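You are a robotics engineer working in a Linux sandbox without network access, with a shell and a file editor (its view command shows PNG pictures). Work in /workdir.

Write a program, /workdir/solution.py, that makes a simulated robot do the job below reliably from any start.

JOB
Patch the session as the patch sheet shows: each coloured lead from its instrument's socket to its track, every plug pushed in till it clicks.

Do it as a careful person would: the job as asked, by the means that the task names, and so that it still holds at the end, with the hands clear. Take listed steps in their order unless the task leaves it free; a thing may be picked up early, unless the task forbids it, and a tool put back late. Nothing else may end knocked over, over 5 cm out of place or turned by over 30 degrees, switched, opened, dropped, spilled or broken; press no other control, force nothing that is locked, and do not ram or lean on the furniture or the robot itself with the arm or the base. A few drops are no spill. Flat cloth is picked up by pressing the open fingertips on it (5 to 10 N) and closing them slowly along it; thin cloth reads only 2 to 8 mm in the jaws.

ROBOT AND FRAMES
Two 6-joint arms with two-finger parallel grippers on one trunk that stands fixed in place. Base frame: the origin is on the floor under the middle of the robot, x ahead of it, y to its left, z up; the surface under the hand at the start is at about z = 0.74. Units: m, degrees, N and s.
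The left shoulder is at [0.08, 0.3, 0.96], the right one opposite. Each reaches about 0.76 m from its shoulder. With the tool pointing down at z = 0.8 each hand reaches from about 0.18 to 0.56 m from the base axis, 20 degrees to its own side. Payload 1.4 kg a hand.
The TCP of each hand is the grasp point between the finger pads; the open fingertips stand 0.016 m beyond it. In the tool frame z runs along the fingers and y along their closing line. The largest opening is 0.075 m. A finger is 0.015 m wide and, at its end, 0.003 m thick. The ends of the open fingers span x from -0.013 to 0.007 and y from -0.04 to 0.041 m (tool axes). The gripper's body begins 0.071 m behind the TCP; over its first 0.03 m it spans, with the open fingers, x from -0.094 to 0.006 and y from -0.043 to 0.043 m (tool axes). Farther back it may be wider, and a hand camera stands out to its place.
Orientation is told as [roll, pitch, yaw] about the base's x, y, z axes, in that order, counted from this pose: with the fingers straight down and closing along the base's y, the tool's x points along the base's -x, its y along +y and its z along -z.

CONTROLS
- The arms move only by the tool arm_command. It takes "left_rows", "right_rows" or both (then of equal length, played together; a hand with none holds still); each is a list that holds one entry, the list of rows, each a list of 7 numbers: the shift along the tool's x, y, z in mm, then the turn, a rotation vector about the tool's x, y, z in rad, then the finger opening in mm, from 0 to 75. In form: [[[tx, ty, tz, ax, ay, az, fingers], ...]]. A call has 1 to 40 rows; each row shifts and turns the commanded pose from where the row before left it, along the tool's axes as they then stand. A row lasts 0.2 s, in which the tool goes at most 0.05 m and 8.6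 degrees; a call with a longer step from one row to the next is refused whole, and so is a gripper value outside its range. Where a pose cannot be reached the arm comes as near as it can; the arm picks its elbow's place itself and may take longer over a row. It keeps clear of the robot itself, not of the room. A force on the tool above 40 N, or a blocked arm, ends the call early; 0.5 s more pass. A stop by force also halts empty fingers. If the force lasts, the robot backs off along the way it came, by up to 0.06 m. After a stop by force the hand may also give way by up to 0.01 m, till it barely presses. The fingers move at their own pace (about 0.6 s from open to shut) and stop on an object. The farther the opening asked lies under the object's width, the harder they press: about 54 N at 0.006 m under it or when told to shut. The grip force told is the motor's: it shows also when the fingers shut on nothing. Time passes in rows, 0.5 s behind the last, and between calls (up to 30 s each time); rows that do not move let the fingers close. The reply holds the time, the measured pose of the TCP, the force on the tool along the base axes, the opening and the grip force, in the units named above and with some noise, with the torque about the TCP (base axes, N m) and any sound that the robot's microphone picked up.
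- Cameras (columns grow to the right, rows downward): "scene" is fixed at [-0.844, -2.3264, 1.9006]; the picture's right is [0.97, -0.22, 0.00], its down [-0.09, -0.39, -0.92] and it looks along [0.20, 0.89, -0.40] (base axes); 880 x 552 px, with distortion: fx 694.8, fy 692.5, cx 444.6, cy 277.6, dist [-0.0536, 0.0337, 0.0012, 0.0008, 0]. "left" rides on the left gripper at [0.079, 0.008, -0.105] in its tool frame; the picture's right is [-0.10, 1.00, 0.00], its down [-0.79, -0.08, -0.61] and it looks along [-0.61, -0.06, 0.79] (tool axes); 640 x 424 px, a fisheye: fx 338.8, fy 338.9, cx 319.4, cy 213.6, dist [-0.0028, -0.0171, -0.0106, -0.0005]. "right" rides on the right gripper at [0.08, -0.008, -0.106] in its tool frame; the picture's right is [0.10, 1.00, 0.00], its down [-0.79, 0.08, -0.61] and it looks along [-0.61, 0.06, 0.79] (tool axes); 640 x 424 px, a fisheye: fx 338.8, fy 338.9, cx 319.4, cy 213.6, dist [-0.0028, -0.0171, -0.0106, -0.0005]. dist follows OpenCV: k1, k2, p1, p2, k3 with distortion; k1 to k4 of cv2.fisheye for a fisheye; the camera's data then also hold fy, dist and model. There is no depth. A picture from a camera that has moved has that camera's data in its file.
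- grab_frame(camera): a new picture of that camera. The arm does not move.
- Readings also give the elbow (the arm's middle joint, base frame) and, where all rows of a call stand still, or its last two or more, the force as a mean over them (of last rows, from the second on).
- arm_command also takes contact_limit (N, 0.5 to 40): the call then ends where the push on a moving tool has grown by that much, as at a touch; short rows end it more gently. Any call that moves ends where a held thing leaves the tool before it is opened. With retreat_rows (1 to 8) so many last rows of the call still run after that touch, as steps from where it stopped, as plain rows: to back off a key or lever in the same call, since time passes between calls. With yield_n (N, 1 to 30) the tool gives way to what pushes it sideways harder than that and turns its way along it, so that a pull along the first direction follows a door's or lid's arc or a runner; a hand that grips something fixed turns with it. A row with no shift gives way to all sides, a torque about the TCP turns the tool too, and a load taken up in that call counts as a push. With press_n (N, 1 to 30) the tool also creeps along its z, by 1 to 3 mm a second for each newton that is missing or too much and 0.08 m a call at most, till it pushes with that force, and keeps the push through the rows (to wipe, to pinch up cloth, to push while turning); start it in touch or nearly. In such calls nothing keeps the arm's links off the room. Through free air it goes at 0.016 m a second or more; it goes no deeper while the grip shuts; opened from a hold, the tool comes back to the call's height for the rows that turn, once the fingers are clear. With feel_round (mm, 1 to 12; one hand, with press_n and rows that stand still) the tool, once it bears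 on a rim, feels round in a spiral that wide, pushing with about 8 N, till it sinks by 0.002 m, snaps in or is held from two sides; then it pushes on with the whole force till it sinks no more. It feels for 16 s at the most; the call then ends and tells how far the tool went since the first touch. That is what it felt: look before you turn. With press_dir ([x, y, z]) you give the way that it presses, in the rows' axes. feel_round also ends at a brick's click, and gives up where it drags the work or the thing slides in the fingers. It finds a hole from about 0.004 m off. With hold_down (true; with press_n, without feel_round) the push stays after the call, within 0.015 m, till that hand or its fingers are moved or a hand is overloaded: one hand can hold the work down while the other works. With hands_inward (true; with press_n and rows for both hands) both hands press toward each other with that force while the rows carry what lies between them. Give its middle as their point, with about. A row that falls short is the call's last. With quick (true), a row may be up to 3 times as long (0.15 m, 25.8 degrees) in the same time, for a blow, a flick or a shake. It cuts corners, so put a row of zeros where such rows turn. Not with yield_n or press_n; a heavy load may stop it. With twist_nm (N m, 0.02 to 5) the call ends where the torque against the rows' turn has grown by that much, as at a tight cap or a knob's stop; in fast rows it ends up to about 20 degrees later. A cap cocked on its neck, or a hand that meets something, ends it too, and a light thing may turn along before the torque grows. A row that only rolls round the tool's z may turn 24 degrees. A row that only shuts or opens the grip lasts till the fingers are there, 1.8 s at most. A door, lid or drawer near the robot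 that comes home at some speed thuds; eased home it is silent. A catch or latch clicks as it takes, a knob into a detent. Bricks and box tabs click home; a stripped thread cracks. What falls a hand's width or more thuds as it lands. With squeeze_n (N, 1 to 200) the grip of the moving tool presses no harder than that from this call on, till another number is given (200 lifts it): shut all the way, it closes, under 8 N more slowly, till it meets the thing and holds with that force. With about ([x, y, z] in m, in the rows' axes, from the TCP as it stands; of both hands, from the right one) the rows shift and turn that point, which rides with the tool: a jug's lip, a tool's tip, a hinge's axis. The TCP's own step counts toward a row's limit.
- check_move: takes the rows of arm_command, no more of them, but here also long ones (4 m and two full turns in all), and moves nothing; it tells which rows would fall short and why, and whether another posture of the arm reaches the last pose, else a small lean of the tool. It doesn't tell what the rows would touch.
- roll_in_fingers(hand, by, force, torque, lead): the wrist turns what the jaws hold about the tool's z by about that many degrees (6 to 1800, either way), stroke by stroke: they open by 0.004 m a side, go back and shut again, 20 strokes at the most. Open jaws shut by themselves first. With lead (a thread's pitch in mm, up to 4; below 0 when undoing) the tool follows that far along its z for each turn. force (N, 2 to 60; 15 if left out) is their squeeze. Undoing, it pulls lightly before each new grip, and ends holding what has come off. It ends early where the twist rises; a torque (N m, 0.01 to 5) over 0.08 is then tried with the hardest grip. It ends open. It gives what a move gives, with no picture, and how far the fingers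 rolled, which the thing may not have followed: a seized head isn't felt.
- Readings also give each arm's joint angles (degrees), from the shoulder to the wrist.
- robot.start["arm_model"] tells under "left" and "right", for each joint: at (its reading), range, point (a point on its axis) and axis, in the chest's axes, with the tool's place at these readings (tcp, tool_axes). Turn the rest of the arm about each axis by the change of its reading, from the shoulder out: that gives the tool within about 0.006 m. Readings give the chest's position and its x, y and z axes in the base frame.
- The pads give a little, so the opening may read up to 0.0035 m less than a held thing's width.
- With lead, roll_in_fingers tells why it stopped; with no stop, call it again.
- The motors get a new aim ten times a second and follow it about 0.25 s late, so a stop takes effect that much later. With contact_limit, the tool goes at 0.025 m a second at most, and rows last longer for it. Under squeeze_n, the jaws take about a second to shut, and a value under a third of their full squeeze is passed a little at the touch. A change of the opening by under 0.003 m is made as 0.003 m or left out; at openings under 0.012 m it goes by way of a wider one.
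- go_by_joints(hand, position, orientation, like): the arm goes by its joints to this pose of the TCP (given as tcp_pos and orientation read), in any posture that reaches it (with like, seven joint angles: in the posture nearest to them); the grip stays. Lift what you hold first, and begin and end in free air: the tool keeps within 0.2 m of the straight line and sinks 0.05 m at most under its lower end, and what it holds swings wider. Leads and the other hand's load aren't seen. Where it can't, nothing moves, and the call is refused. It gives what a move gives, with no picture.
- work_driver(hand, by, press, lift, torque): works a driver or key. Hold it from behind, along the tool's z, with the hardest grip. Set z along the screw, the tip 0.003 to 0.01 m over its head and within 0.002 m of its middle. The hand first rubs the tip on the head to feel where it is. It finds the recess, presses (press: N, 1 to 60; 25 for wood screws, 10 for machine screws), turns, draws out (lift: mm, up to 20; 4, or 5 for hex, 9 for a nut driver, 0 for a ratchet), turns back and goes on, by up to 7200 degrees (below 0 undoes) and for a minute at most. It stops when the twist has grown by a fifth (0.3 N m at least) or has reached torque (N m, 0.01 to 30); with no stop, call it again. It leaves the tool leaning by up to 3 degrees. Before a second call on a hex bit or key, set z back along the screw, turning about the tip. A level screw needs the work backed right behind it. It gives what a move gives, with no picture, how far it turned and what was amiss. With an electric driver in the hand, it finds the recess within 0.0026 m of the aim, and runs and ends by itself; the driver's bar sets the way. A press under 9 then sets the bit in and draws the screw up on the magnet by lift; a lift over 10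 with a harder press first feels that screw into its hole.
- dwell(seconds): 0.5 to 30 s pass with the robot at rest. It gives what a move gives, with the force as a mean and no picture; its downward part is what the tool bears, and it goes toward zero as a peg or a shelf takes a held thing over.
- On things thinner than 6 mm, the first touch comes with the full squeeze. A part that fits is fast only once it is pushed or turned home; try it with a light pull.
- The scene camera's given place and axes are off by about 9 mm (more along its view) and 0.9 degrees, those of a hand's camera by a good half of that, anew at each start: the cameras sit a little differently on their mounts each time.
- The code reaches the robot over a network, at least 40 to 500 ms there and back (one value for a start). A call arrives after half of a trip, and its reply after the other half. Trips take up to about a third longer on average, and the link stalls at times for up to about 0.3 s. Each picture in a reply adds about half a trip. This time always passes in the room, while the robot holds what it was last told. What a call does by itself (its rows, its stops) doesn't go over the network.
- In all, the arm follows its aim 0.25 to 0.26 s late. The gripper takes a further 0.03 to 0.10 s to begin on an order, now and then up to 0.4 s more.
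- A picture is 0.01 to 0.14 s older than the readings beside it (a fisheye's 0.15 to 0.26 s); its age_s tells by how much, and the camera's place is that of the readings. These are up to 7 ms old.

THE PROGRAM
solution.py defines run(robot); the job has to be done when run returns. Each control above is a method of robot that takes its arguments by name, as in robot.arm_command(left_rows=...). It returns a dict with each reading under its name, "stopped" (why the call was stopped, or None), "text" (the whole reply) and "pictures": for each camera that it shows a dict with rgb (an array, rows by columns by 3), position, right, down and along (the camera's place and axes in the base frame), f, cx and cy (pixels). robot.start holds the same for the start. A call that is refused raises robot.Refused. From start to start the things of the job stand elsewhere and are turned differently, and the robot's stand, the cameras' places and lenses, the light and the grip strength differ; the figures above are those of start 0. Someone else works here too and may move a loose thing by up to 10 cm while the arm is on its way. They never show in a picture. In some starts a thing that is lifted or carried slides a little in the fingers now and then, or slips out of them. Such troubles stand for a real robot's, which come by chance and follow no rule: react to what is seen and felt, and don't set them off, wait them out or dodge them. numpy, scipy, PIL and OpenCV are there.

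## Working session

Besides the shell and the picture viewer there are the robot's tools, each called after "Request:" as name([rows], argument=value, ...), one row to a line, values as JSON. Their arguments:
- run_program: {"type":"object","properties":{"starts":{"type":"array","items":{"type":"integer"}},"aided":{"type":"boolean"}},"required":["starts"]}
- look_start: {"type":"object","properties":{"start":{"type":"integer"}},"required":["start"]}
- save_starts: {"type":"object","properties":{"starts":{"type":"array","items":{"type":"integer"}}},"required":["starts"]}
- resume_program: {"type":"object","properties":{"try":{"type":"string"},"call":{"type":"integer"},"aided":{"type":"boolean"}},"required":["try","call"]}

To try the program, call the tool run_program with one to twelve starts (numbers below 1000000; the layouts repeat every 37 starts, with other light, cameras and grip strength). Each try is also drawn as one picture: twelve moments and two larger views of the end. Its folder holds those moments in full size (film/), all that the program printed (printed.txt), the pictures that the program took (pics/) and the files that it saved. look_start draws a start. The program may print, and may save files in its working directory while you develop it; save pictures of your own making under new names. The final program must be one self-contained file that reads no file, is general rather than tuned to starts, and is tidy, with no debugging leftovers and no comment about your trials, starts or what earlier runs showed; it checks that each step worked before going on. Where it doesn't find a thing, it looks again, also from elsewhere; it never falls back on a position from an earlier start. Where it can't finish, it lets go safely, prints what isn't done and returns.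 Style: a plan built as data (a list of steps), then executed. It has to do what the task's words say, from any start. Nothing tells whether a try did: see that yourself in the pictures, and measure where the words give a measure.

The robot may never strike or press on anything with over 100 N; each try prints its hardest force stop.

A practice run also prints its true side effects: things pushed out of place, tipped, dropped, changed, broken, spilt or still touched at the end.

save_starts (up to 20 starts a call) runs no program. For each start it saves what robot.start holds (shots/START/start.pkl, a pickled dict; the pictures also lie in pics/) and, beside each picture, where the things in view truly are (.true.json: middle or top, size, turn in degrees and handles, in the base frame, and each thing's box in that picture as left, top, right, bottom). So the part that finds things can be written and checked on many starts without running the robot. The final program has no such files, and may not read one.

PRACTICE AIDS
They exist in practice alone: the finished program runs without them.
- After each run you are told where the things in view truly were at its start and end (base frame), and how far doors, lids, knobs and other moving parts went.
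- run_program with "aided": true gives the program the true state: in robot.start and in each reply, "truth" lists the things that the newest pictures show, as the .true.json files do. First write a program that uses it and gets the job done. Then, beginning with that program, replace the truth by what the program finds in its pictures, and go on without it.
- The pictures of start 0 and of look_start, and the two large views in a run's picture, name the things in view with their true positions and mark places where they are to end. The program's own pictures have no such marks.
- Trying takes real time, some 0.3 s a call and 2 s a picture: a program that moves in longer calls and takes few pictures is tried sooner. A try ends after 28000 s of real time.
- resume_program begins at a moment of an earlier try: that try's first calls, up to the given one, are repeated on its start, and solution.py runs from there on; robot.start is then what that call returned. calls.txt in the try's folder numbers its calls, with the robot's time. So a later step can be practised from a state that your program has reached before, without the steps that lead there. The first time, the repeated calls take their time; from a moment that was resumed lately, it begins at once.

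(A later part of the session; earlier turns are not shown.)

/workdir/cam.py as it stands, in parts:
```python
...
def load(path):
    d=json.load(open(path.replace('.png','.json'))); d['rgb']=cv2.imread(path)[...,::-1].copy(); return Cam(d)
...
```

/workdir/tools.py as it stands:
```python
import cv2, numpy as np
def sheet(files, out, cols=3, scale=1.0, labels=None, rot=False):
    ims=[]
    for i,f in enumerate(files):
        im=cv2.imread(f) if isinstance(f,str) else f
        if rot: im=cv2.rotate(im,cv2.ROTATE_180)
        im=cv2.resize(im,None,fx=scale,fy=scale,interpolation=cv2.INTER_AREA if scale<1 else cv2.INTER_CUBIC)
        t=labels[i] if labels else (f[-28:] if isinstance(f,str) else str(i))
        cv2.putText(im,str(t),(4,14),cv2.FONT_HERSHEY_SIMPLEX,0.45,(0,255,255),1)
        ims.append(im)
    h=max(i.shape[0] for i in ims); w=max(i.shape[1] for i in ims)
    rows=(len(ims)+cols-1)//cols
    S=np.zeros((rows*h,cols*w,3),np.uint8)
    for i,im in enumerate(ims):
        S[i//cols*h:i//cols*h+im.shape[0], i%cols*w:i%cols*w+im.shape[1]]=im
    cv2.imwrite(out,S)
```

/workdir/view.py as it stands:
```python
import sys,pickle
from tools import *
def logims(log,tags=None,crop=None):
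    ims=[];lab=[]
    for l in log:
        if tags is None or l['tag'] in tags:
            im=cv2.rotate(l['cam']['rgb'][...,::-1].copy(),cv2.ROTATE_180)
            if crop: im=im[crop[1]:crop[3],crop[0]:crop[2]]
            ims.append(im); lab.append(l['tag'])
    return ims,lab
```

```bash
cd /workdir; grep -v "push[0-9]* 0 true tcp \[0.4608" runs/007_start0/printed.txt | sed 's/stop stopped in row.*/STOP/; s/stop None//' | cut -c1-170 | sed -n 14,52p; python3 -c "
from view import *
A,L=pickle.load(open('runs/007_start0/out.pkl','rb'))
i,l=logims(L,['near','push4','push8','push12','push14','push16','push18','away'],crop=(140,120,500,380))
sheet(i,'tmp/a.png',cols=4,labels=l,scale=1.3)
"
```

```text
near r t 22.5 p [ 0.4411 -0.0081  0.7855] err [-1.6 -0.5 -0.7] rpy [-3.7, -33.1, 2.9] F [-1.3, -1.5, -0.5] g 0.0134 54.4  []
  look near 9 true tcp [0.4403 0.0052 0.7886] [ -0.4 -36.    0. ] d [-0.8 13.3  3.1]
  look near 0 true tcp [0.4608 0.1153 0.8321] [  0.1 -35.  -90.2] d [-0.  0. -0.]
push F0.0 s3.0 r t 24.8 p [ 0.445  -0.0069  0.7851] err [-1.   0.2 -1. ] rpy [-3.7, -33.2, 2.9] F [-0.3, -1.2, -0.5] g 0.0134 54.0  []
  look push0 8 true tcp [0.4441 0.0066 0.7881] [ -0.4 -36.2   0. ] d [-0.9 13.5  3. ]
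push F0.0 s5.4 r t 27.0 p [ 0.4474 -0.006   0.7852] err [-1.6  1.1 -0.9] rpy [-3.6, -33.3, 2.8] F [-0.4, -0.5, 0.9] g 0.0134 53.7  []
  look push1 7 true tcp [0.4463 0.0073 0.7884] [ -0.3 -36.2   0. ] d [-1.1 13.3  3.2]
push F0.0 s6.7 r t 29.0 p [ 0.4487 -0.0062  0.7853] err [-2.7  0.9 -0.8] rpy [-3.6, -33.1, 2.9] F [-2.7, -0.7, 1.8] g 0.0134 54.1  []
  look push2 7 true tcp [0.4476 0.0073 0.7885] [ -0.3 -36.    0.1] d [-1.1 13.5  3.2]
push F2.0 s11.1 r t 31.7 p [ 0.4531 -0.0057  0.7866] err [-7.6 -0.2 -3.5] rpy [-3.4, -33.4, 2.6] F [-0.9, -1.2, -0.9] g 0.0134 54.2  []
  look push3 7 true tcp [0.4516 0.0077 0.7894] [ -0.1 -36.2  -0.1] d [-1.5 13.4  2.8]
push F2.0 s15.2 r t 33.9 p [ 0.4572 -0.0054  0.7866] err [-7.9  0.1 -3.5] rpy [-3.2, -33.2, 2.5] F [-2.7, -1.3, -1.1] g 0.0134 53.4  []
  look push4 7 true tcp [0.4556 0.0079 0.7897] [  0.1 -36.   -0.1] d [-1.6 13.3  3.1]
push F2.0 s17.6 r t 36.1 p [ 0.4596 -0.0061  0.7873] err [-9.6 -0.6 -2.8] rpy [-3.6, -32.5, 2.9] F [-3.1, -0.7, 0.8] g 0.0134 54.1  []
  look push5 7 true tcp [0.4576 0.0076 0.7903] [ -0.5 -35.3   0.4] d [-2.  13.7  3. ]
push F2.0 s20.1 r t 38.2 p [ 0.4621 -0.0062  0.7869] err [-9.5 -0.7 -3.2] rpy [-3.5, -32.5, 2.9] F [-4.7, -0.6, 1.4] g 0.0134 53.6  []
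  look push6 7 true tcp [0.4603 0.0075 0.7897] [ -0.3 -35.4   0.4] d [-1.8 13.7  2.8]
push F2.0 s22.7 r t 40.2 p [ 0.4647 -0.0062  0.7868] err [-9.4 -0.6 -3.4] rpy [-3.6, -32.5, 3.0] F [-4.8, -2.4, 2.4] g 0.0134 54.1  []
  look push7 7 true tcp [0.4627 0.0076 0.7897] [ -0.5 -35.4   0.5] d [-2.  13.8  2.9]
push F2.0 s23.1 r t 42.4 p [ 0.4651 -0.0066  0.7868] err [-11.7  -1.   -3.4] rpy [-4.1, -32.0, 3.4] F [-7.8, -1.7, 5.8] g 0.0134 54.3  []
  look push8 7 true tcp [0.4627 0.0073 0.7901] [ -1.  -34.9   1. ] d [-2.4 13.9  3.3]
push F4.0 s24.9 r t 45.2 p [ 0.4669 -0.0065  0.7872] err [-18.2  -2.3  -7.3] rpy [-3.5, -32.3, 3.1] F [-7.2, 0.9, 3.1] g 0.0134 54.0  []
  look push9 7 true tcp [0.4641 0.0074 0.7899] [ -0.5 -35.1   0.9] d [-2.8 13.9  2.7]
push F6.0 s26.7 r t 47.8 p [ 0.4687 -0.0063  0.7876] err [-26.1  -3.3 -11.6] rpy [-3.6, -32.1, 3.1] F [-8.3, -1.3, -0.6] g 0.0134 54.2  []
  look push10 7 true tcp [0.4656 0.0074 0.7899] [ -0.7 -34.8   1. ] d [-3.1 13.7  2.3]
push F8.0 s27.7 r t 50.7 p [ 0.4697 -0.0066  0.7882] err [-34.8  -4.6 -15.8] rpy [-3.6, -31.9, 3.1] F [-12.0, 0.7, 3.4] g 0.0134 54.2  []
  look push11 7 true tcp [0.4653 0.0074 0.7903] [ -0.8 -34.5   1.2] d [-4.4 14.   2.1]
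push F10.0 s31.6 r t 53.4 p [ 0.4736 -0.0067  0.788 ] err [-39.6  -5.6 -21.1] rpy [-2.7, -32.2, 2.4] F [-13.0, -0.1, -0.8] g 0.0134 54.3  []
  look push12 7 true tcp [0.4687 0.0073 0.79  ] [  0.1 -34.6   0.5] d [-4.9 14.   2. ]
push F10.0 s32.1 r t 55.7 p [ 0.4741 -0.0069  0.7882] err [-43.1  -5.7 -21.1] rpy [-2.7, -31.7, 2.5] F [-16.1, -0.2, -0.6] g 0.0134 53.9  []
  look push13 7 true tcp [0.4687 0.0072 0.79  ] [  0.1 -34.1   0.7] d [-5.4 14.1  1.8]
push F12.0 s38.6 r t 58.4 p [ 0.4806 -0.0065  0.7879] err [-44.7  -6.  -26.7] rpy [-2.3, -32.4, 2.3] F [-10.6, -1.3, -4.1] g 0.0134 54.1  ['heard: snap']
  look push14 6 true tcp [0.4753 0.0071 0.7895] [  0.5 -34.7   0.5] d [-5.3 13.6  1.6]
push F12.0 s40.1 r t 60.9 p [ 0.4821 -0.0073  0.7881] err [-49.9  -6.5 -26.7] rpy [-3.0, -31.7, 2.8] F [-17.4, -0.2, 1.6] g 0.0134 53.7  []
  look push15 6 true tcp [0.476  0.0071 0.7899] [ -0.3 -34.1   1.1] d [-6.1 14.4  1.8]
push F14.0 s40.9 r t 63.5 p [ 0.4829 -0.0076  0.7881] err [-58.1  -7.3 -32.4] rpy [-3.0, -31.3, 2.7] F [-21.2, -1.1, 3.4] g 0.0134 54.0  []
  look push16 6 true tcp [0.4757 0.0067 0.7895] [ -0.4 -33.6   1.2] d [-7.2 14.3  1.4]
push F16.0 s54.9 r t 66.2 p [ 0.4969 -0.0034  0.7887] err [-52.3  -3.4 -37.6] rpy [0.1, -33.2, -0.4] F [-14.9, -0.8, -5.8] g 0.0134 53.8  []
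  look push17 0 true tcp [0.49   0.011  0.7906] [  2.8 -35.4  -2.1] d [-6.9 14.4  1.9]
```

View /workdir/tmp/a.png

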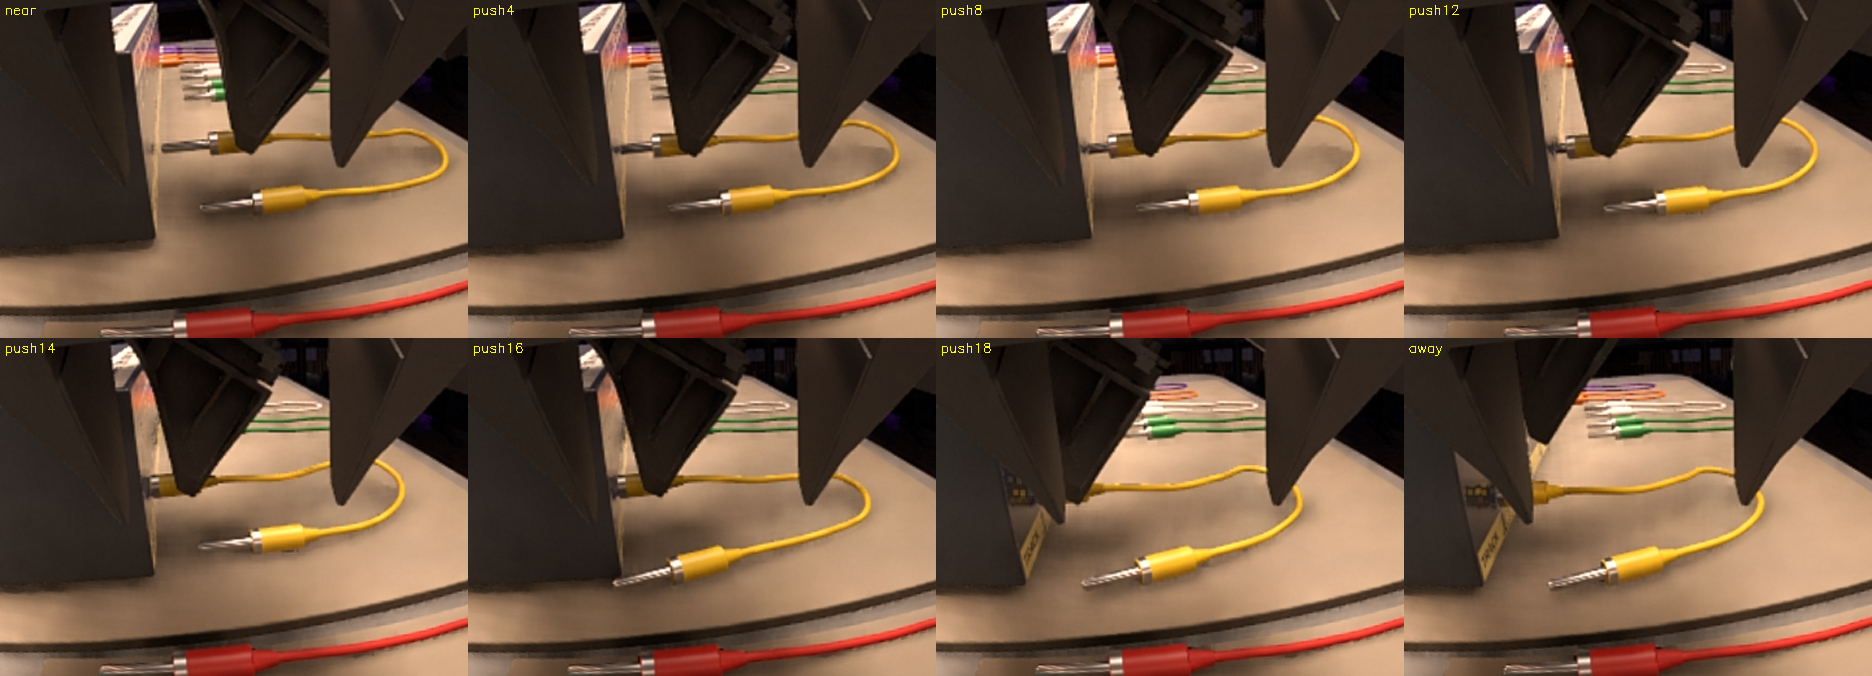

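```bash
mkdir -p /workdir/src; cd /workdir; cat > src/00_head.py <<'E'
"""Patch the session: plug each coloured lead into the sockets that the patch sheet names."""
import math
from dataclasses import dataclass, field

import cv2
import numpy as np
from scipy.optimize import least_squares, linear_sum_assignment

inv = np.linalg.inv
norm = np.linalg.norm

# The bay's frame: origin on the mat under the middle of the front panel, x into the bay, z up.
UPPER = np.array([[0, 0.1875 - 0.05 * i, 0.0747] for i in range(8)])
LOWER = np.array([[0, 0.1625 - 0.05 * i, 0.0330] for i in range(8)])
SOCKETS = np.vstack([UPPER, LOWER])
BAY_HALF_WIDTH, BAY_HEIGHT, BAY_DEPTH = 0.218, 0.102, 0.08
MAT_HEIGHT = 0.748


class Trouble(Exception):
    """A step did not work out."""


# ---------------------------------------------------------------- geometry

def turn(vector):
    return cv2.Rodrigues(np.asarray(vector, float))[0]


def turn_vector(rotation):
    skew = (rotation - rotation.T)[[2, 0, 1], [1, 2, 0]] / 2
    sine, cosine = norm(skew), (np.trace(rotation) - 1) / 2
    if cosine < -0.99:
        return cv2.Rodrigues(rotation)[0].ravel()
    return skew * (math.atan2(sine, cosine) / sine if sine > 1e-12 else 1.0)


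def frame(rotation=None, position=(0, 0, 0)):
    pose = np.eye(4)
    if rotation is not None:
        pose[:3, :3] = rotation
    pose[:3, 3] = position
    return pose


def shift(x=0.0, y=0.0, z=0.0):
    return frame(position=(x, y, z))


def twist(six):
    return frame(turn(six[3:]), six[:3])


def difference(a, b):
    """Shift and turn from pose a to pose b, along the outer axes."""
    return np.r_[b[:3, 3] - a[:3, 3], turn_vector(b[:3, :3] @ a[:3, :3].T)]


def displaced(pose, six):
    return frame(turn(six[3:]) @ pose[:3, :3], pose[:3, 3] + six[:3])


def apply(pose, points):
    return np.asarray(points, float) @ pose[:3, :3].T + pose[:3, 3]


def euler(roll, pitch, yaw):
    r, p, y = np.radians([roll, pitch, yaw])
    return turn([0, 0, y]) @ turn([0, p, 0]) @ turn([r, 0, 0])


def tool_rotation(lean, yaw=0.0, roll=0.0):
    """Fingers down, leaning forward by lean degrees, rolled about the heading, which is yaw."""
    return euler(roll, 0, yaw) @ euler(0, -lean, 0) @ np.diag([-1.0, 1.0, -1.0])


def heading(pose):
    return math.degrees(math.atan2(pose[1, 0], pose[0, 0]))


def wrapped(degrees):
    return (degrees + 180) % 360 - 180


def nearest_rotation(matrix):
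    u, _, v = np.linalg.svd(np.array(matrix, float))
    return u @ v

E
cat > src/10_view.py <<'E'

# ---------------------------------------------------------------- pictures

class View:
    """A fisheye picture with the pose of its camera."""

    def __init__(self, picture):
        self.rgb = np.ascontiguousarray(picture["rgb"], np.uint8)
        self.focal = np.array([picture["f"], picture["fy"]])
        self.centre = np.array([picture["cx"], picture["cy"]])
        self.dist = np.array(picture["dist"], float)
        axes = nearest_rotation(np.array([picture["right"], picture["down"], picture["along"]]).T)
        self.read = frame(axes, picture["position"])
        self.pose = self.read
        self.grey = cv2.cvtColor(self.rgb, cv2.COLOR_RGB2GRAY).astype(np.float32)
        self.bay = None
        self.sees_bay = False

    def stretch(self, angle):
        a, k = angle * angle, self.dist
        return 1 + a * (k[0] + a * (k[1] + a * (k[2] + a * k[3])))

    def pixels(self, local):
        radius = np.hypot(local[..., 0], local[..., 1]) + 1e-12
        angle = np.minimum(np.arctan2(radius, local[..., 2]), 1.45)
        return local[..., :2] * (angle * self.stretch(angle) / radius)[..., None] * self.focal + self.centre

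    def project(self, points):
        return self.pixels(apply(inv(self.pose), points))

    def rays(self, pixels):
        """Unit rays in the camera's own axes."""
        flat = (np.asarray(pixels, float) - self.centre) / self.focal
        radius = norm(flat, axis=-1) + 1e-12
        angle = radius
        for _ in range(8):
            angle = radius / self.stretch(angle)
        return np.concatenate([flat * (np.sin(angle) / radius)[..., None], np.cos(angle)[..., None]], -1)

    def inside(self, pixels, margin=3):
        height, width = self.grey.shape
        return ((pixels[..., 0] > margin) & (pixels[..., 0] < width - 1 - margin)
                & (pixels[..., 1] > margin) & (pixels[..., 1] < height - 1 - margin)
                & (norm((pixels - self.centre) / self.focal, axis=-1) < 1.0))


def sample(image, pixels):
    grid = np.asarray(pixels, np.float32)
    flat = grid if grid.ndim == 3 else grid.reshape(1, -1, 2)
    values = cv2.remap(image, flat[..., 0], flat[..., 1], cv2.INTER_LINEAR, borderMode=cv2.BORDER_REPLICATE)
    return values.reshape(grid.shape[:-1] + image.shape[2:])


def peak(score):
    """Height of a score map's maximum and its place (column, row) from the map's middle."""
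    _, best, _, (u, v) = cv2.minMaxLoc(score)
    if not (0 < u < score.shape[1] - 1 and 0 < v < score.shape[0] - 1):
        return -1.0, np.zeros(2)
    fine = [0.5 * (a - c) / min(a - 2 * b + c, -1e-9) for a, b, c in (score[v, u - 1:u + 2], score[v - 1:v + 2, u])]
    return best, np.array([u, v]) + fine - (np.array(score.shape[::-1]) - 1) / 2


def local_maxima(score, floor, size):
    rows, columns = np.nonzero((score >= cv2.dilate(score, np.ones((size, size), np.uint8))) & (score > floor))
    order = np.argsort(-score[rows, columns])
    return rows[order], columns[order]

E
cat > src/20_panel.py <<'E'

# ---------------------------------------------------------------- the bay's front panel

def ring_pattern(step, half):
    radius = np.hypot(*np.meshgrid(*[np.arange(-half, half + 1) * step] * 2))
    pattern = np.where(radius < 0.00385, -0.3, np.where(radius < 0.008, 1.0, 0.0)).astype(np.float32)
    return cv2.GaussianBlur(pattern, (0, 0), max(0.0006 / step, 0.7))


class Panel:
    """Finds the bay in a picture by its socket rings and, once learnt, by its lettering."""

    STEP, HALF = 0.0005, 18

    def __init__(self):
        self.marks = [(socket, ring_pattern(self.STEP, self.HALF)) for socket in SOCKETS]

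    def patch(self, view, to_camera, middle, half):
        span = -np.arange(-half, half + 1) * self.STEP
        y, z = np.meshgrid(span, span)
        pixels = view.pixels(apply(to_camera, middle + np.stack([0 * y, y, z], -1)))
        return sample(view.grey, pixels), view.inside(pixels[half, half], 8)

    def learn(self, views):
        """Adds the labels and the numbers as marks, for they stay in sight when the sockets are full."""
        places = [s + (0, side, 0.0175) for s in UPPER for side in (-0.011, 0.011)]
        places += [s - (0, 0, 0.018) for s in LOWER] + [LOWER[0] + (0, 0.033, -0.018)]
        for place in places:
            cuts = [self.patch(v, inv(v.pose) @ v.bay, place, self.HALF) for v in views]
            cuts = [(cut - cut.mean()) / (cut.std() + 1e-6) for cut, seen in cuts if seen]
            if len(cuts) < 3:
                continue
            usual = np.median(cuts, 0)
            alike = [cut for cut in cuts if (cut * usual).mean() > 0.85 * usual.std()]
            if len(alike) >= 2:
                self.marks.append((place, np.mean(alike, 0).astype(np.float32)))

    def matches(self, view, to_camera, reach):
        points, pixels = [], []
        for middle, pattern in self.marks:
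            cut, seen = self.patch(view, to_camera, middle, self.HALF + int(reach / self.STEP))
            if seen:
                best, (u, v) = peak(cv2.matchTemplate(cut, pattern, cv2.TM_CCOEFF_NORMED))
                if best > 0.8:
                    points.append(middle)
                    pixels.append(view.pixels(apply(to_camera, middle - np.array([0, u, v]) * self.STEP)))
        return np.array(points), np.array(pixels)

    @staticmethod
    def solve(view, bay, points, pixels, firmness, blur):
        """The bay's pose that fits the marks; firmness holds it level, as the guess has it."""
        to_camera = inv(view.pose)

        def misfit(six):
            seen = view.pixels(apply(to_camera @ bay @ twist(six), points))
            return np.r_[(seen - pixels).ravel() / blur, six[:3] / 0.05, six[3:] * (firmness, firmness, 10)]

        fit = least_squares(misfit, np.zeros(6), loss="cauchy", x_scale=0.01)
        errors = norm(fit.fun[:-6].reshape(-1, 2), axis=1) * blur
        return bay @ twist(fit.x), errors

    def track(self, view, bay, reach=0.008, firmness=100):
        """The bay's pose near a guess, or None."""
        guess = bay
        for search, blurs in ((reach, (3.0, 0.7)), (0.002, (0.3,))):
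            points, pixels = self.matches(view, inv(view.pose) @ bay, search)
            if len(points) < 5:
                return None
            for blur in blurs:
                bay, errors = self.solve(view, bay if blur < 0.5 else guess, points, pixels, firmness, blur)
        good = points[errors < 0.8]
        view.marks = len(good)
        return bay if len(good) >= 6 and np.ptp(good[:, 1]) > 0.1 else None

    def search(self, view):
        """The bay's pose with no guess at it, or None."""
        for distance in (0.46, 0.38, 0.55, 0.31, 0.65):
            y, z = np.meshgrid(view.pose[1, 3] + np.arange(0.7, -0.7, -0.001), np.arange(0.95, 0.65, -0.001))
            pixels = view.project(np.stack([0 * y + distance, y, z], -1))
            score = cv2.matchTemplate(sample(view.grey, pixels), ring_pattern(0.001, 9), cv2.TM_CCOEFF_NORMED)
            score[~view.inside(pixels)[9:-9, 9:-9]] = 0
            rows, columns = (index[:60] + 9 for index in local_maxima(score, 0.6, 11))
            spots = np.c_[y[rows, columns], z[rows, columns]]
            pairs = self.lattice(spots)
            if len(pairs) < 9:
                continue
            sockets, found = np.array(pairs).T
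            guess = shift(distance, *(spots[found] - SOCKETS[sockets, 1:]).mean(0))
            for blur in (30.0, 2.0):
                guess, _ = self.solve(view, guess, SOCKETS[sockets], pixels[rows[found], columns[found]], 1, blur)
            options = [self.track(view, guess @ shift(y=0.05 * k), 0.005, 1) for k in (-2, -1, 0, 1, 2)]
            options = [(len(self.matches(view, inv(view.pose) @ b, 0.002)[0]), b) for b in options if b is not None]
            options.sort(key=lambda option: -option[0])
            if options and options[0][0] >= 13 and (len(options) == 1 or options[1][0] < options[0][0]):
                return options[0][1]
        return None

    @staticmethod
    def lattice(spots):
        """The largest set of (socket, spot) pairs that lie as the two rows of sockets do."""
        model, best = SOCKETS[:, 1:], []
        for first in spots[:25]:
            for second in spots:
                along = second - first
                if not (-0.066 < along[0] < -0.036 and abs(along[1]) < 0.012):
                    continue
                size = norm(along) / 0.05
                axes = np.array([-along, [along[1], -along[0]]]) / 0.05
                for anchor in (1, 3, 5, 9, 11, 13):
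                    expected = first + (model - model[anchor]) @ axes
                    for _ in range(3):
                        gaps = norm(expected[:, None] - spots, axis=2)
                        near = np.nonzero(gaps.min(1) < 0.009 * size)[0]
                        if len(near) < 5 or min((near < 8).sum(), (near >= 8).sum()) < 2:
                            break
                        mapping = cv2.findHomography(model[near], spots[gaps.argmin(1)[near]])[0]
                        if mapping is None:
                            break
                        expected = cv2.perspectiveTransform(model[None], mapping)[0]
                    else:
                        if len(near) > len(best):
                            best = list(zip(near, gaps.argmin(1)[near]))
        return best

E
cat > src/30_chain.py <<'E'

# ---------------------------------------------------------------- the arms

class Chain:
    """An arm's six joints."""

    JOINTS = [0, 1, 3, 4, 5, 6]

    def __init__(self, model, chest):
        self.home = np.radians(np.array(model["at"])[self.JOINTS])
        self.limits = np.radians(np.array(model["range"])[self.JOINTS])
        self.points = np.array(model["point"])[self.JOINTS] + chest
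        self.axes = np.array(model["axis"])[self.JOINTS]
        self.axes /= norm(self.axes, axis=1)[:, None]
        self.tool = frame(nearest_rotation(np.array(model["tool_axes"]).T), np.array(model["tcp"]) + chest)

    def unfold(self, joints):
        """The tool's pose, and each joint's axis and place."""
        rotation, position, axes, points = np.eye(3), np.zeros(3), np.empty((6, 3)), np.empty((6, 3))
        for i, change in enumerate(joints - self.home):
            axes[i], points[i] = rotation @ self.axes[i], rotation @ self.points[i] + position
            rotation = rotation @ turn(self.axes[i] * change)
            position = points[i] - rotation @ self.points[i]
        return frame(rotation, position) @ self.tool, axes, points

    def forward(self, joints):
        return self.unfold(joints)[0]

    def jacobian(self, joints):
        pose, axes, points = self.unfold(joints)
        return pose, np.vstack([np.cross(axes, pose[:3, 3] - points).T, axes.T])

    def solve(self, pose, joints):
        """Joint angles for a pose, starting from the given ones; None where there are none."""
        for _ in range(30):
            reached, jacobian = self.jacobian(joints)
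            error = difference(reached, pose)
            if np.abs(error).max() < 1e-5:
                return joints
            step = np.linalg.solve(jacobian.T @ jacobian + 1e-5 * np.eye(6), jacobian.T @ error)
            joints = joints + step * min(1.0, 0.5 / np.abs(step).max())
        return None

    def slack(self, joints):
        """Degrees to the nearest joint limit, or to a stretched elbow."""
        if joints is None:
            return -180.0
        low = self.limits[:, 0] + np.radians([0, 0, 20, 0, 0, 0])
        return math.degrees(min((joints - low).min(), (self.limits[:, 1] - joints).min()))

E
cat > collect.py <<'E'
import pickle
class Hand:
    def __init__(s,robot,side):
        s.robot=robot; s.side=side; s.chain=Chain(robot.start['arm_model'][side],np.array(robot.start['chest position']))
        s.reply=robot.start; s.cmd=s.read(); s.g=75
        s.mount=inv(s.chain.tool)@View(robot.start['pictures'][side]).read; s.err=np.eye(4); s.log=[]
    def read(s):
        return frame(euler(*s.reply[s.side+'_orientation'])@np.diag([-1.,1,-1]),s.reply[s.side+'_tcp_pos'])
    def move(s,T,g=None):
        q=s.chain.solve(T,s.chain.home)
        if s.chain.slack(q)<3: print('unreachable',T[:3,3].round(2)); return False
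        s.g=s.g if g is None else g
        d=difference(s.cmd,T); n=int(max(norm(d[:3])/0.035,math.degrees(norm(d[3:]))/6))+1
        rows=[]; P=s.cmd
        for i in range(n):
            N=displaced(s.cmd,d*(i+1)/n); D=inv(P)@N; P=N
            rows.append([*map(float,D[:3,3]*1000),*map(float,turn_vector(D[:3,:3])),s.g])
        rows.append([0,0,0,0,0,0,s.g])
        s.reply=s.robot.arm_command(**{s.side+'_rows':[rows]}); s.cmd=T
        if norm(difference(s.read(),T)[:3])>0.006: print('short',s.reply['text'][-300:]); s.cmd=s.read()
        return True
    def look(s,tag):
        pic=s.robot.grab_frame(camera=s.side)['pictures'][s.side]
        s.log.append(dict(tag=tag,pic=pic,g=s.reply[s.side+'_grip_width'],q=s.reply[s.side+'_joint angles'])); return View(pic)
def run(robot):
    panel=Panel(); H={s:Hand(robot,s) for s in ('left','right')}
    R=H['right']; L=H['left']
    R.move(frame(tool_rotation(25),(0.33,-0.22,0.97)),g=0)
    v=R.look('search'); bay=panel.search(v)
    print('bay',None if bay is None else (bay[:3,3].round(3),np.degrees(turn_vector(bay[:3,:3])).round(1)))
    if bay is not None:
        b=bay[:3,3]; b[2]=MAT_HEIGHT
        for (x,y,z),o,g in [((-0.10,0,0.17),(30,0,0),0),((-0.09,-0.15,0.13),(35,25,0),20),((-0.07,-0.1,0.07),(36,0,15),40),((-0.07,0.12,0.07),(36,0,-15),13),((-0.09,0.15,0.13),(25,-25,0),0),((-0.12,0.0,0.12),(15,0,0),75),((-0.08,-0.02,0.10),(45,40,0),13),((-0.12,0.0,0.16),(-10,0,0),75),((-0.12,0.0,0.16),(-10,0,0),20),
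              ((-0.075,-0.13,0.06),(30,0,0),26),((-0.02,-0.3,0.14),(10,0,0),26),((-0.02,-0.29,0.06),(30,0,0),26),((-0.1,-0.15,0.2),(0,0,0),0)]:
            if R.move(frame(tool_rotation(*o),b+(x,y,z)),g=g): R.look('c')
        R.move(frame(tool_rotation(20),(0.33,-0.4,0.97)))
        for (x,y,z),o,g in [((-0.12,0.22,0.2),(25,-30,0),0),((-0.09,0.15,0.13),(35,-25,0),20),((-0.07,0.15,0.08),(36,0,-10),40),((-0.10,0.18,0.12),(20,-50,0),13),((-0.08,0.25,0.10),(35,-40,10),0),((-0.12,0.17,0.16),(-10,-10,0),75),((-0.12,0.17,0.16),(-10,-10,0),20),((-0.02,0.35,0.16),(5,0,0),0),((-0.04,0.35,0.07),(30,0,0),26)]:
            if L.move(frame(tool_rotation(*o),b+(x,y,z)),g=g): L.look('c')
    pickle.dump(dict(start=robot.start,right=R.log,left=L.log),open('out.pkl','wb'))
E
cat src/0*.py src/1*.py src/2*.py src/30*.py collect.py > solution.py
python3 - <<'E'
import time,json
exec(open('/workdir/solution.py').read())
P=Panel()
for k in ('002','004','007','016'):
    d=json.load(open(f'/workdir/runs/003_start0/pics/{k}_right.json')); d['rgb']=cv2.imread(f'/workdir/runs/003_start0/pics/{k}_right.png')[...,::-1]
    t=time.time(); b=P.search(View(d)); print(k,None if b is None else b[:3,3].round(3),time.time()-t)
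E
```

```text
002 [ 0.481 -0.169  0.733] 0.29260826110839844
004 [ 0.485 -0.17   0.734] 0.23366689682006836
007 [ 0.492 -0.176  0.739] 0.23702216148376465
016 None 0.23324370384216309
```

Request:
run_program(starts=[1,3,5,10,12,13,22,29])

```text
start 1: the program ran to its end; ended at 52 s after 39 calls; force stops 0; side effects: none; picture: runs/008_start1/film.png
truly, at the start (base frame, m): red jack lead middle [0.36, 0.034, 0.751]; red jack plug middle [0.464, 0.034, 0.755], turned -102.0 degrees; red jack plug middle [0.455, -0.009, 0.755], turned -102.0 degrees; orange jack lead middle [0.398, -0.595, 0.751]; orange jack plug middle [0.5, -0.573, 0.755], turned -90.0 degrees; orange jack plug middle [0.5, -0.617, 0.755], turned -90.0 degrees; yellow jack lead middle [0.338, -0.14, 0.751]; yellow jack plug middle [0.44, -0.118, 0.755], turned -90.0 degrees; yellow jack plug middle [0.44, -0.162, 0.755], turned -90.0 degrees; green jack lead middle [0.338, -0.38, 0.751]; green jack plug middle [0.44, -0.358, 0.755], turned -90.0 degrees; green jack plug middle [0.44, -0.402, 0.755], turned -90.0 degrees; blue jack lead middle [0.38, 0.124, 0.751]; blue jack plug middle [0.484, 0.124, 0.755], turned -102.0 degrees; blue jack plug middle [0.475, 0.081, 0.755], turned -102.0 degrees; purple jack lead middle [0.398, -0.69, 0.751]
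truly, at the end (base frame, m): red jack lead middle [0.36, 0.034, 0.751]; red jack plug middle [0.464, 0.034, 0.755], turned -102.0 degrees; red jack plug middle [0.455, -0.009, 0.755], turned -102.0 degrees; orange jack lead middle [0.398, -0.595, 0.751]; orange jack plug middle [0.5, -0.573, 0.755], turned -90.0 degrees; orange jack plug middle [0.5, -0.617, 0.755], turned -90.0 degrees; yellow jack lead middle [0.338, -0.14, 0.751]; yellow jack plug middle [0.44, -0.118, 0.755], turned -90.0 degrees; yellow jack plug middle [0.44, -0.162, 0.755], turned -90.0 degrees; green jack lead middle [0.338, -0.38, 0.751]; green jack plug middle [0.44, -0.358, 0.755], turned -90.0 degrees; green jack plug middle [0.44, -0.402, 0.755], turned -90.0 degrees; blue jack lead middle [0.38, 0.124, 0.751]; blue jack plug middle [0.484, 0.124, 0.755], turned -102.0 degrees; blue jack plug middle [0.475, 0.081, 0.755], turned -102.0 degrees; purple jack lead middle [0.398, -0.69, 0.751]
bay (array([ 0.496, -0.3  ,  0.749]), array([ 1.2, -0. ,  1.7]))
unreachable [ 0.48 -0.6   0.89]
unreachable [ 0.38 -0.13  0.91]
unreachable [ 0.38 -0.13  0.91]
unreachable [0.48 0.05 0.91]

start 3: the program ran to its end; ended at 57 s after 43 calls; force stops 0; side effects: none; picture: runs/008_start3/film.png
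truly, at the start (base frame, m): red jack lead middle [0.398, 0.096, 0.751]; red jack plug middle [0.5, 0.118, 0.755], turned -90.0 degrees; red jack plug middle [0.5, 0.074, 0.755], turned -90.0 degrees; orange jack lead middle [0.398, -0.496, 0.751]; orange jack plug middle [0.5, -0.473, 0.755], turned -90.0 degrees; orange jack plug middle [0.5, -0.517, 0.755], turned -90.0 degrees; yellow jack lead middle [0.338, -0.041, 0.751]; yellow jack plug middle [0.44, -0.018, 0.755], turned -90.0 degrees; yellow jack plug middle [0.44, -0.062, 0.755], turned -90.0 degrees; green jack lead middle [0.338, -0.28, 0.751]; green jack plug middle [0.44, -0.258, 0.755], turned -90.0 degrees; green jack plug middle [0.44, -0.302, 0.755], turned -90.0 degrees; blue jack lead middle [0.398, 0.188, 0.751]; blue jack plug middle [0.5, 0.21, 0.755], turned -90.0 degrees; blue jack plug middle [0.5, 0.166, 0.755], turned -90.0 degrees; purple jack lead middle [0.398, -0.591, 0.751]
truly, at the end (base frame, m): red jack lead middle [0.398, 0.096, 0.751]; red jack plug middle [0.5, 0.118, 0.755], turned -90.0 degrees; red jack plug middle [0.5, 0.074, 0.755], turned -90.0 degrees; orange jack lead middle [0.398, -0.496, 0.751]; orange jack plug middle [0.5, -0.473, 0.755], turned -90.0 degrees; orange jack plug middle [0.5, -0.517, 0.755], turned -90.0 degrees; yellow jack lead middle [0.338, -0.041, 0.751]; yellow jack plug middle [0.44, -0.018, 0.755], turned -90.0 degrees; yellow jack plug middle [0.44, -0.062, 0.755], turned -90.0 degrees; green jack lead middle [0.338, -0.28, 0.751]; green jack plug middle [0.44, -0.258, 0.755], turned -90.0 degrees; green jack plug middle [0.44, -0.302, 0.755], turned -90.0 degrees; blue jack lead middle [0.398, 0.188, 0.751]; blue jack plug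 middle [0.5, 0.21, 0.755], turned -90.0 degrees; blue jack plug middle [0.5, 0.166, 0.755], turned -90.0 degrees; purple jack lead middle [0.398, -0.591, 0.751]
bay (array([ 0.504, -0.203,  0.751]), array([ 5.2, -0.6, -5.2]))
unreachable [ 0.38 -0.03  0.91]
unreachable [ 0.38 -0.03  0.91]

start 5: the program ran to its end; ended at 51 s after 47 calls; force stops 0; side effects: none; picture: runs/008_start5/film.png
truly, at the start (base frame, m): red jack lead middle [0.329, 0.218, 0.751]; red jack plug middle [0.432, 0.233, 0.755], turned -94.0 degrees; red jack plug middle [0.429, 0.189, 0.755], turned -93.0 degrees; orange jack lead middle [0.348, -0.396, 0.751]; orange jack plug middle [0.45, -0.373, 0.755], turned -90.0 degrees; orange jack plug middle [0.45, -0.417, 0.755], turned -90.0 degrees; yellow jack lead middle [0.288, 0.059, 0.751]; yellow jack plug middle [0.39, 0.082, 0.755], turned -90.0 degrees; yellow jack plug middle [0.39, 0.038, 0.755], turned -90.0 degrees; green jack lead middle [0.288, -0.18, 0.751]; green jack plug middle [0.39, -0.158, 0.755], turned -90.0 degrees; green jack plug middle [0.39, -0.202, 0.755], turned -90.0 degrees; blue jack lead middle [0.334, 0.31, 0.751]; blue jack plug middle [0.438, 0.325, 0.755], turned -94.0 degrees; blue jack plug middle [0.435, 0.281, 0.755], turned -93.0 degrees; purple jack lead middle [0.348, -0.491, 0.751]
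truly, at the end (base frame, m): red jack lead middle [0.329, 0.218, 0.751]; red jack plug middle [0.432, 0.233, 0.755], turned -94.0 degrees; red jack plug middle [0.429, 0.189, 0.755], turned -93.0 degrees; orange jack lead middle [0.348, -0.396, 0.751]; orange jack plug middle [0.45, -0.373, 0.755], turned -90.0 degrees; orange jack plug middle [0.45, -0.417, 0.755], turned -90.0 degrees; yellow jack lead middle [0.288, 0.059, 0.751]; yellow jack plug middle [0.39, 0.082, 0.755], turned -90.0 degrees; yellow jack plug middle [0.39, 0.038, 0.755], turned -90.0 degrees; green jack lead middle [0.288, -0.18, 0.751]; green jack plug middle [0.39, -0.158, 0.755], turned -90.0 degrees; green jack plug middle [0.39, -0.202, 0.755], turned -90.0 degrees; blue jack lead middle [0.334, 0.31, 0.751]; blue jack plug middle [0.438, 0.325, 0.755], turned -94.0 degrees; blue jack plug middle [0.435, 0.281, 0.755], turned -93.0 degrees; purple jack lead middle [0.348, -0.491, 0.751]
bay (array([ 0.441, -0.105,  0.74 ]), array([-0.4,  2.2,  1.3]))
short t hand out of reach, approached as far as the arm can: row 4 (row 4: the arm would meet the other arm; short by 0.012 m and 2.0 degrees)
right joints allow a turn about the tool's z of: [80.0, 0.0]
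chest position: [0.0001, -0.0, 0.9601]
chest axes: [[1.0, 0.0, 0.0], [0.0, 1.0, 0.0], [0.0, 0.0, 1.0]]
short ht hand out of reach, approached as far as the arm can: row 1 (row 1: the arm would meet the other arm; short by 0.03 m and 6.0 degrees)
right joints allow a turn about the tool's z of: [80.0, 0.0]
chest position: [0.0001, -0.0, 0.9601]
chest axes: [[1.0, 0.0, 0.0], [0.0, 1.0, 0.0], [0.0, 0.0, 1.0]]
short t hand out of reach, approached as far as the arm can: row 1 (row 1: the arm would meet the other arm; short by 0.016 m and 5.0 degrees)
right joints allow a turn about the tool's z of: [80.0, 0.0]
chest position: [0.0001, -0.0, 0.9601]
chest axes: [[1.0, 0.0, 0.0], [0.0, 1.0, 0.0], [0.0, 0.0, 1.0]]

start 10: the program ran to its end; ended at 52 s after 47 calls; force stops 0; side effects: none; picture: runs/008_start10/film.png
truly, at the start (base frame, m): red jack lead middle [0.267, 0.204, 0.751]; red jack plug middle [0.367, 0.23, 0.755], turned -87.0 degrees; red jack plug middle [0.369, 0.187, 0.755], turned -87.0 degrees; orange jack lead middle [0.298, -0.396, 0.751]; orange jack plug middle [0.4, -0.373, 0.755], turned -90.0 degrees; orange jack plug middle [0.4, -0.417, 0.755], turned -90.0 degrees; yellow jack lead middle [0.238, 0.059, 0.751]; yellow jack plug middle [0.34, 0.082, 0.755], turned -90.0 degrees; yellow jack plug middle [0.34, 0.038, 0.755], turned -90.0 degrees; green jack lead middle [0.238, -0.18, 0.751]; green jack plug middle [0.34, -0.158, 0.755], turned -90.0 degrees; green jack plug middle [0.34, -0.202, 0.755], turned -90.0 degrees; blue jack lead middle [0.262, 0.296, 0.751]; blue jack plug middle [0.363, 0.322, 0.755], turned -87.0 degrees; blue jack plug middle [0.365, 0.278, 0.755], turned -87.0 degrees; purple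 jack lead middle [0.298, -0.491, 0.751]
truly, at the end (base frame, m): red jack lead middle [0.267, 0.204, 0.751]; red jack plug middle [0.367, 0.23, 0.755], turned -87.0 degrees; red jack plug middle [0.369, 0.187, 0.755], turned -87.0 degrees; orange jack lead middle [0.298, -0.396, 0.751]; orange jack plug middle [0.4, -0.373, 0.755], turned -90.0 degrees; orange jack plug middle [0.4, -0.417, 0.755], turned -90.0 degrees; yellow jack lead middle [0.238, 0.059, 0.751]; yellow jack plug middle [0.34, 0.082, 0.755], turned -90.0 degrees; yellow jack plug middle [0.34, 0.038, 0.755], turned -90.0 degrees; green jack lead middle [0.238, -0.18, 0.751]; green jack plug middle [0.34, -0.158, 0.755], turned -90.0 degrees; green jack plug middle [0.34, -0.202, 0.755], turned -90.0 degrees; blue jack lead middle [0.262, 0.296, 0.751]; blue jack plug middle [0.363, 0.322, 0.755], turned -87.0 degrees; blue jack plug middle [0.365, 0.278, 0.755], turned -87.0 degrees; purple jack lead middle [0.298, -0.491, 0.751]
bay (array([ 0.406, -0.118,  0.742]), array([-2.7, -0.8,  1.7]))

start 12: the program ran to its end; ended at 3 s after 2 calls; force stops 0; side effects: none; picture: runs/008_start12/film.png
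truly, at the start (base frame, m): red jack lead middle [0.278, 0.01, 0.751]; red jack plug middle [0.38, 0.032, 0.755], turned -90.0 degrees; red jack plug middle [0.38, -0.012, 0.755], turned -89.0 degrees; orange jack lead middle [0.298, -0.595, 0.751]; orange jack plug middle [0.4, -0.573, 0.755], turned -90.0 degrees; orange jack plug middle [0.4, -0.617, 0.755], turned -90.0 degrees; yellow jack lead middle [0.238, -0.14, 0.751]; yellow jack plug middle [0.34, -0.118, 0.755], turned -90.0 degrees; yellow jack plug middle [0.34, -0.162, 0.755], turned -90.0 degrees; green jack lead middle [0.238, -0.38, 0.751]; green jack plug middle [0.34, -0.358, 0.755], turned -90.0 degrees; green jack plug middle [0.34, -0.402, 0.755], turned -90.0 degrees; blue jack lead middle [0.277, 0.102, 0.751]; blue jack plug middle [0.379, 0.124, 0.755], turned -90.0 degrees; blue jack plug middle [0.379, 0.08, 0.755], turned -89.0 degrees; purple jack lead middle [0.298, -0.69, 0.751]
truly, at the end (base frame, m): red jack lead middle [0.278, 0.01, 0.751]; red jack plug middle [0.38, 0.032, 0.755], turned -90.0 degrees; red jack plug middle [0.38, -0.012, 0.755], turned -89.0 degrees; orange jack lead middle [0.298, -0.595, 0.751]; orange jack plug middle [0.4, -0.573, 0.755], turned -90.0 degrees; orange jack plug middle [0.4, -0.617, 0.755], turned -90.0 degrees; yellow jack lead middle [0.238, -0.14, 0.751]; yellow jack plug middle [0.34, -0.118, 0.755], turned -90.0 degrees; yellow jack plug middle [0.34, -0.162, 0.755], turned -90.0 degrees; green jack lead middle [0.238, -0.38, 0.751]; green jack plug middle [0.34, -0.358, 0.755], turned -90.0 degrees; green jack plug middle [0.34, -0.402, 0.755], turned -90.0 degrees; blue jack lead middle [0.277, 0.102, 0.751]; blue jack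 plug middle [0.379, 0.124, 0.755], turned -90.0 degrees; blue jack plug middle [0.379, 0.08, 0.755], turned -89.0 degrees; purple jack lead middle [0.298, -0.69, 0.751]
bay None

start 13: the program ran to its end; ended at 46 s after 43 calls; force stops 0; side effects: none; picture: runs/008_start13/film.png
truly, at the start (base frame, m): red jack lead middle [0.355, 0.121, 0.751]; red jack plug middle [0.459, 0.127, 0.755], turned -99.0 degrees; red jack plug middle [0.453, 0.084, 0.755], turned -99.0 degrees; orange jack lead middle [0.398, -0.495, 0.751]; orange jack plug middle [0.5, -0.473, 0.755], turned -90.0 degrees; orange jack plug middle [0.5, -0.517, 0.755], turned -90.0 degrees; yellow jack lead middle [0.338, -0.04, 0.751]; yellow jack plug middle [0.44, -0.018, 0.755], turned -90.0 degrees; yellow jack plug middle [0.44, -0.062, 0.755], turned -90.0 degrees; green jack lead middle [0.338, -0.28, 0.751]; green jack plug middle [0.44, -0.258, 0.755], turned -90.0 degrees; green jack plug middle [0.44, -0.302, 0.755], turned -90.0 degrees; blue jack lead middle [0.369, 0.212, 0.751]; blue jack plug middle [0.473, 0.218, 0.755], turned -99.0 degrees; blue jack plug middle [0.467, 0.175, 0.755], turned -99.0 degrees; purple jack lead middle [0.398, -0.59, 0.751]
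truly, at the end (base frame, m): red jack lead middle [0.355, 0.121, 0.751]; red jack plug middle [0.459, 0.127, 0.755], turned -99.0 degrees; red jack plug middle [0.453, 0.084, 0.755], turned -99.0 degrees; orange jack lead middle [0.398, -0.495, 0.751]; orange jack plug middle [0.5, -0.473, 0.755], turned -90.0 degrees; orange jack plug middle [0.5, -0.517, 0.755], turned -90.0 degrees; yellow jack lead middle [0.338, -0.04, 0.751]; yellow jack plug middle [0.44, -0.018, 0.755], turned -90.0 degrees; yellow jack plug middle [0.44, -0.062, 0.755], turned -90.0 degrees; green jack lead middle [0.338, -0.28, 0.751]; green jack plug middle [0.44, -0.258, 0.755], turned -90.0 degrees; green jack plug middle [0.44, -0.302, 0.755], turned -90.0 degrees; blue jack lead middle [0.369, 0.212, 0.751]; blue jack plug middle [0.473, 0.218, 0.755], turned -99.0 degrees; blue jack plug middle [0.467, 0.175, 0.755], turned -99.0 degrees; purple jack lead middle [0.398, -0.59, 0.751]
bay (array([ 0.507, -0.207,  0.759]), array([ 4.6, -1.7, -6.7]))
unreachable [ 0.39 -0.04  0.91]
unreachable [ 0.39 -0.04  0.91]

start 22: the program ran to its end; ended at 2 s after 2 calls; force stops 0; side effects: none; picture: runs/008_start22/film.png
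truly, at the start (base frame, m): red jack lead middle [0.284, 0.059, 0.751]; red jack plug middle [0.387, 0.076, 0.755], turned -92.0 degrees; red jack plug middle [0.385, 0.033, 0.755], turned -92.0 degrees; orange jack lead middle [0.298, -0.545, 0.751]; orange jack plug middle [0.4, -0.523, 0.755], turned -90.0 degrees; orange jack plug middle [0.4, -0.567, 0.755], turned -90.0 degrees; yellow jack lead middle [0.238, -0.09, 0.751]; yellow jack plug middle [0.34, -0.068, 0.755], turned -90.0 degrees; yellow jack plug middle [0.34, -0.112, 0.755], turned -90.0 degrees; green jack lead middle [0.238, -0.33, 0.751]; green jack plug middle [0.34, -0.308, 0.755], turned -90.0 degrees; green jack plug middle [0.34, -0.352, 0.755], turned -90.0 degrees; blue jack lead middle [0.287, 0.151, 0.751]; blue jack plug middle [0.39, 0.168, 0.755], turned -92.0 degrees; blue jack plug middle [0.389, 0.124, 0.755], turned -92.0 degrees; purple jack lead middle [0.298, -0.64, 0.751]
truly, at the end (base frame, m): red jack lead middle [0.284, 0.059, 0.751]; red jack plug middle [0.387, 0.076, 0.755], turned -92.0 degrees; red jack plug middle [0.385, 0.033, 0.755], turned -92.0 degrees; orange jack lead middle [0.298, -0.545, 0.751]; orange jack plug middle [0.4, -0.523, 0.755], turned -90.0 degrees; orange jack plug middle [0.4, -0.567, 0.755], turned -90.0 degrees; yellow jack lead middle [0.238, -0.09, 0.751]; yellow jack plug middle [0.34, -0.068, 0.755], turned -90.0 degrees; yellow jack plug middle [0.34, -0.112, 0.755], turned -90.0 degrees; green jack lead middle [0.238, -0.33, 0.751]; green jack plug middle [0.34, -0.308, 0.755], turned -90.0 degrees; green jack plug middle [0.34, -0.352, 0.755], turned -90.0 degrees; blue jack lead middle [0.287, 0.151, 0.751]; blue jack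 plug middle [0.39, 0.168, 0.755], turned -92.0 degrees; blue jack plug middle [0.389, 0.124, 0.755], turned -92.0 degrees; purple jack lead middle [0.298, -0.64, 0.751]
bay None

start 29: the program ran to its end; ended at 48 s after 47 calls; force stops 0; side effects: none; picture: runs/008_start29/film.png
truly, at the start (base frame, m): red jack lead middle [0.334, 0.212, 0.751]; red jack plug middle [0.435, 0.237, 0.755], turned -88.0 degrees; red jack plug middle [0.437, 0.193, 0.755], turned -88.0 degrees; orange jack lead middle [0.348, -0.396, 0.751]; orange jack plug middle [0.45, -0.373, 0.755], turned -90.0 degrees; orange jack plug middle [0.45, -0.417, 0.755], turned -90.0 degrees; yellow jack lead middle [0.288, 0.059, 0.751]; yellow jack plug middle [0.39, 0.082, 0.755], turned -90.0 degrees; yellow jack plug middle [0.39, 0.038, 0.755], turned -90.0 degrees; green jack lead middle [0.288, -0.18, 0.751]; green jack plug middle [0.39, -0.158, 0.755], turned -90.0 degrees; green jack plug middle [0.39, -0.202, 0.755], turned -90.0 degrees; blue jack lead middle [0.33, 0.304, 0.751]; blue jack plug middle [0.431, 0.329, 0.755], turned -88.0 degrees; blue jack plug middle [0.433, 0.285, 0.755], turned -88.0 degrees; purple jack lead middle [0.348, -0.491, 0.751]
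truly, at the end (base frame, m): red jack lead middle [0.334, 0.212, 0.751]; red jack plug middle [0.435, 0.237, 0.755], turned -88.0 degrees; red jack plug middle [0.437, 0.193, 0.755], turned -88.0 degrees; orange jack lead middle [0.348, -0.396, 0.751]; orange jack plug middle [0.45, -0.373, 0.755], turned -90.0 degrees; orange jack plug middle [0.45, -0.417, 0.755], turned -90.0 degrees; yellow jack lead middle [0.288, 0.059, 0.751]; yellow jack plug middle [0.39, 0.082, 0.755], turned -90.0 degrees; yellow jack plug middle [0.39, 0.038, 0.755], turned -90.0 degrees; green jack lead middle [0.288, -0.18, 0.751]; green jack plug middle [0.39, -0.158, 0.755], turned -90.0 degrees; green jack plug middle [0.39, -0.202, 0.755], turned -90.0 degrees; blue jack lead middle [0.33, 0.304, 0.751]; blue jack plug middle [0.431, 0.329, 0.755], turned -88.0 degrees; blue jack plug middle [0.433, 0.285, 0.755], turned -88.0 degrees; purple jack lead middle [0.348, -0.491, 0.751]
bay (array([ 0.447, -0.107,  0.749]), array([ 0.4, -0.6,  0.2]))
short ht hand out of reach, approached as far as the arm can: row 6 (row 6: the arm would meet the other arm; short by 0.031 m and 4.0 degrees)
right joints allow a turn about the tool's z of: [80.0, 0.0]
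chest position: [0.0, 0.0001, 0.9601]
chest axes: [[1.0, 0.0, 0.0], [0.0, 1.0, 0.0], [0.0, 0.0, 1.0]]
short ht hand out of reach, approached as far as the arm can: row 1 (row 1: the arm would meet the other arm; short by 0.021 m and 6.0 degrees)
right joints allow a turn about the tool's z of: [80.0, 0.0]
chest position: [0.0, 0.0001, 0.9601]
chest axes: [[1.0, 0.0, 0.0], [0.0, 1.0, 0.0], [0.0, 0.0, 1.0]]
short ht hand out of reach, approached as far as the arm can: row 1 (row 1: the arm would meet the other arm; short by 0.015 m and 4.0 degrees)
right joints allow a turn about the tool's z of: [80.0, 0.0]
chest position: [0.0, 0.0001, 0.9601]
chest axes: [[1.0, 0.0, 0.0], [0.0, 1.0, 0.0], [0.0, 0.0, 1.0]]
short ght hand out of reach, approached as far as the arm can: row 1 (row 1: the arm would meet the other arm; short by 0.01 m and 5.0 degrees)
right joints allow a turn about the tool's z of: [80.0, 0.0]
chest position: [0.0, 0.0001, 0.9601]
chest axes: [[1.0, 0.0, 0.0], [0.0, 1.0, 0.0], [0.0, 0.0, 1.0]]
short ht hand out of reach, approached as far as the arm can: row 1 (row 1: the arm would meet the other arm; short by 0.015 m and 6.0 degrees)
right joints allow a turn about the tool's z of: [80.0, 0.0]
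chest position: [0.0, 0.0001, 0.9601]
chest axes: [[1.0, 0.0, 0.0], [0.0, 1.0, 0.0], [0.0, 0.0, 1.0]]
short ht hand out of reach, approached as far as the arm can: row 1 (row 1: the arm would meet the other arm; short by 0.014 m and 6.0 degrees)
right joints allow a turn about the tool's z of: [80.0, 0.0]
chest position: [0.0, 0.0001, 0.9601]
chest axes: [[1.0, 0.0, 0.0], [0.0, 1.0, 0.0], [0.0, 0.0, 1.0]]
```

```bash
cd /workdir; ls runs
```

```text
003_start0
004_start0
005_start0
006_start0
007_start0
008_start1
008_start10
008_start12
008_start13
008_start22
008_start29
008_start3
008_start5
```

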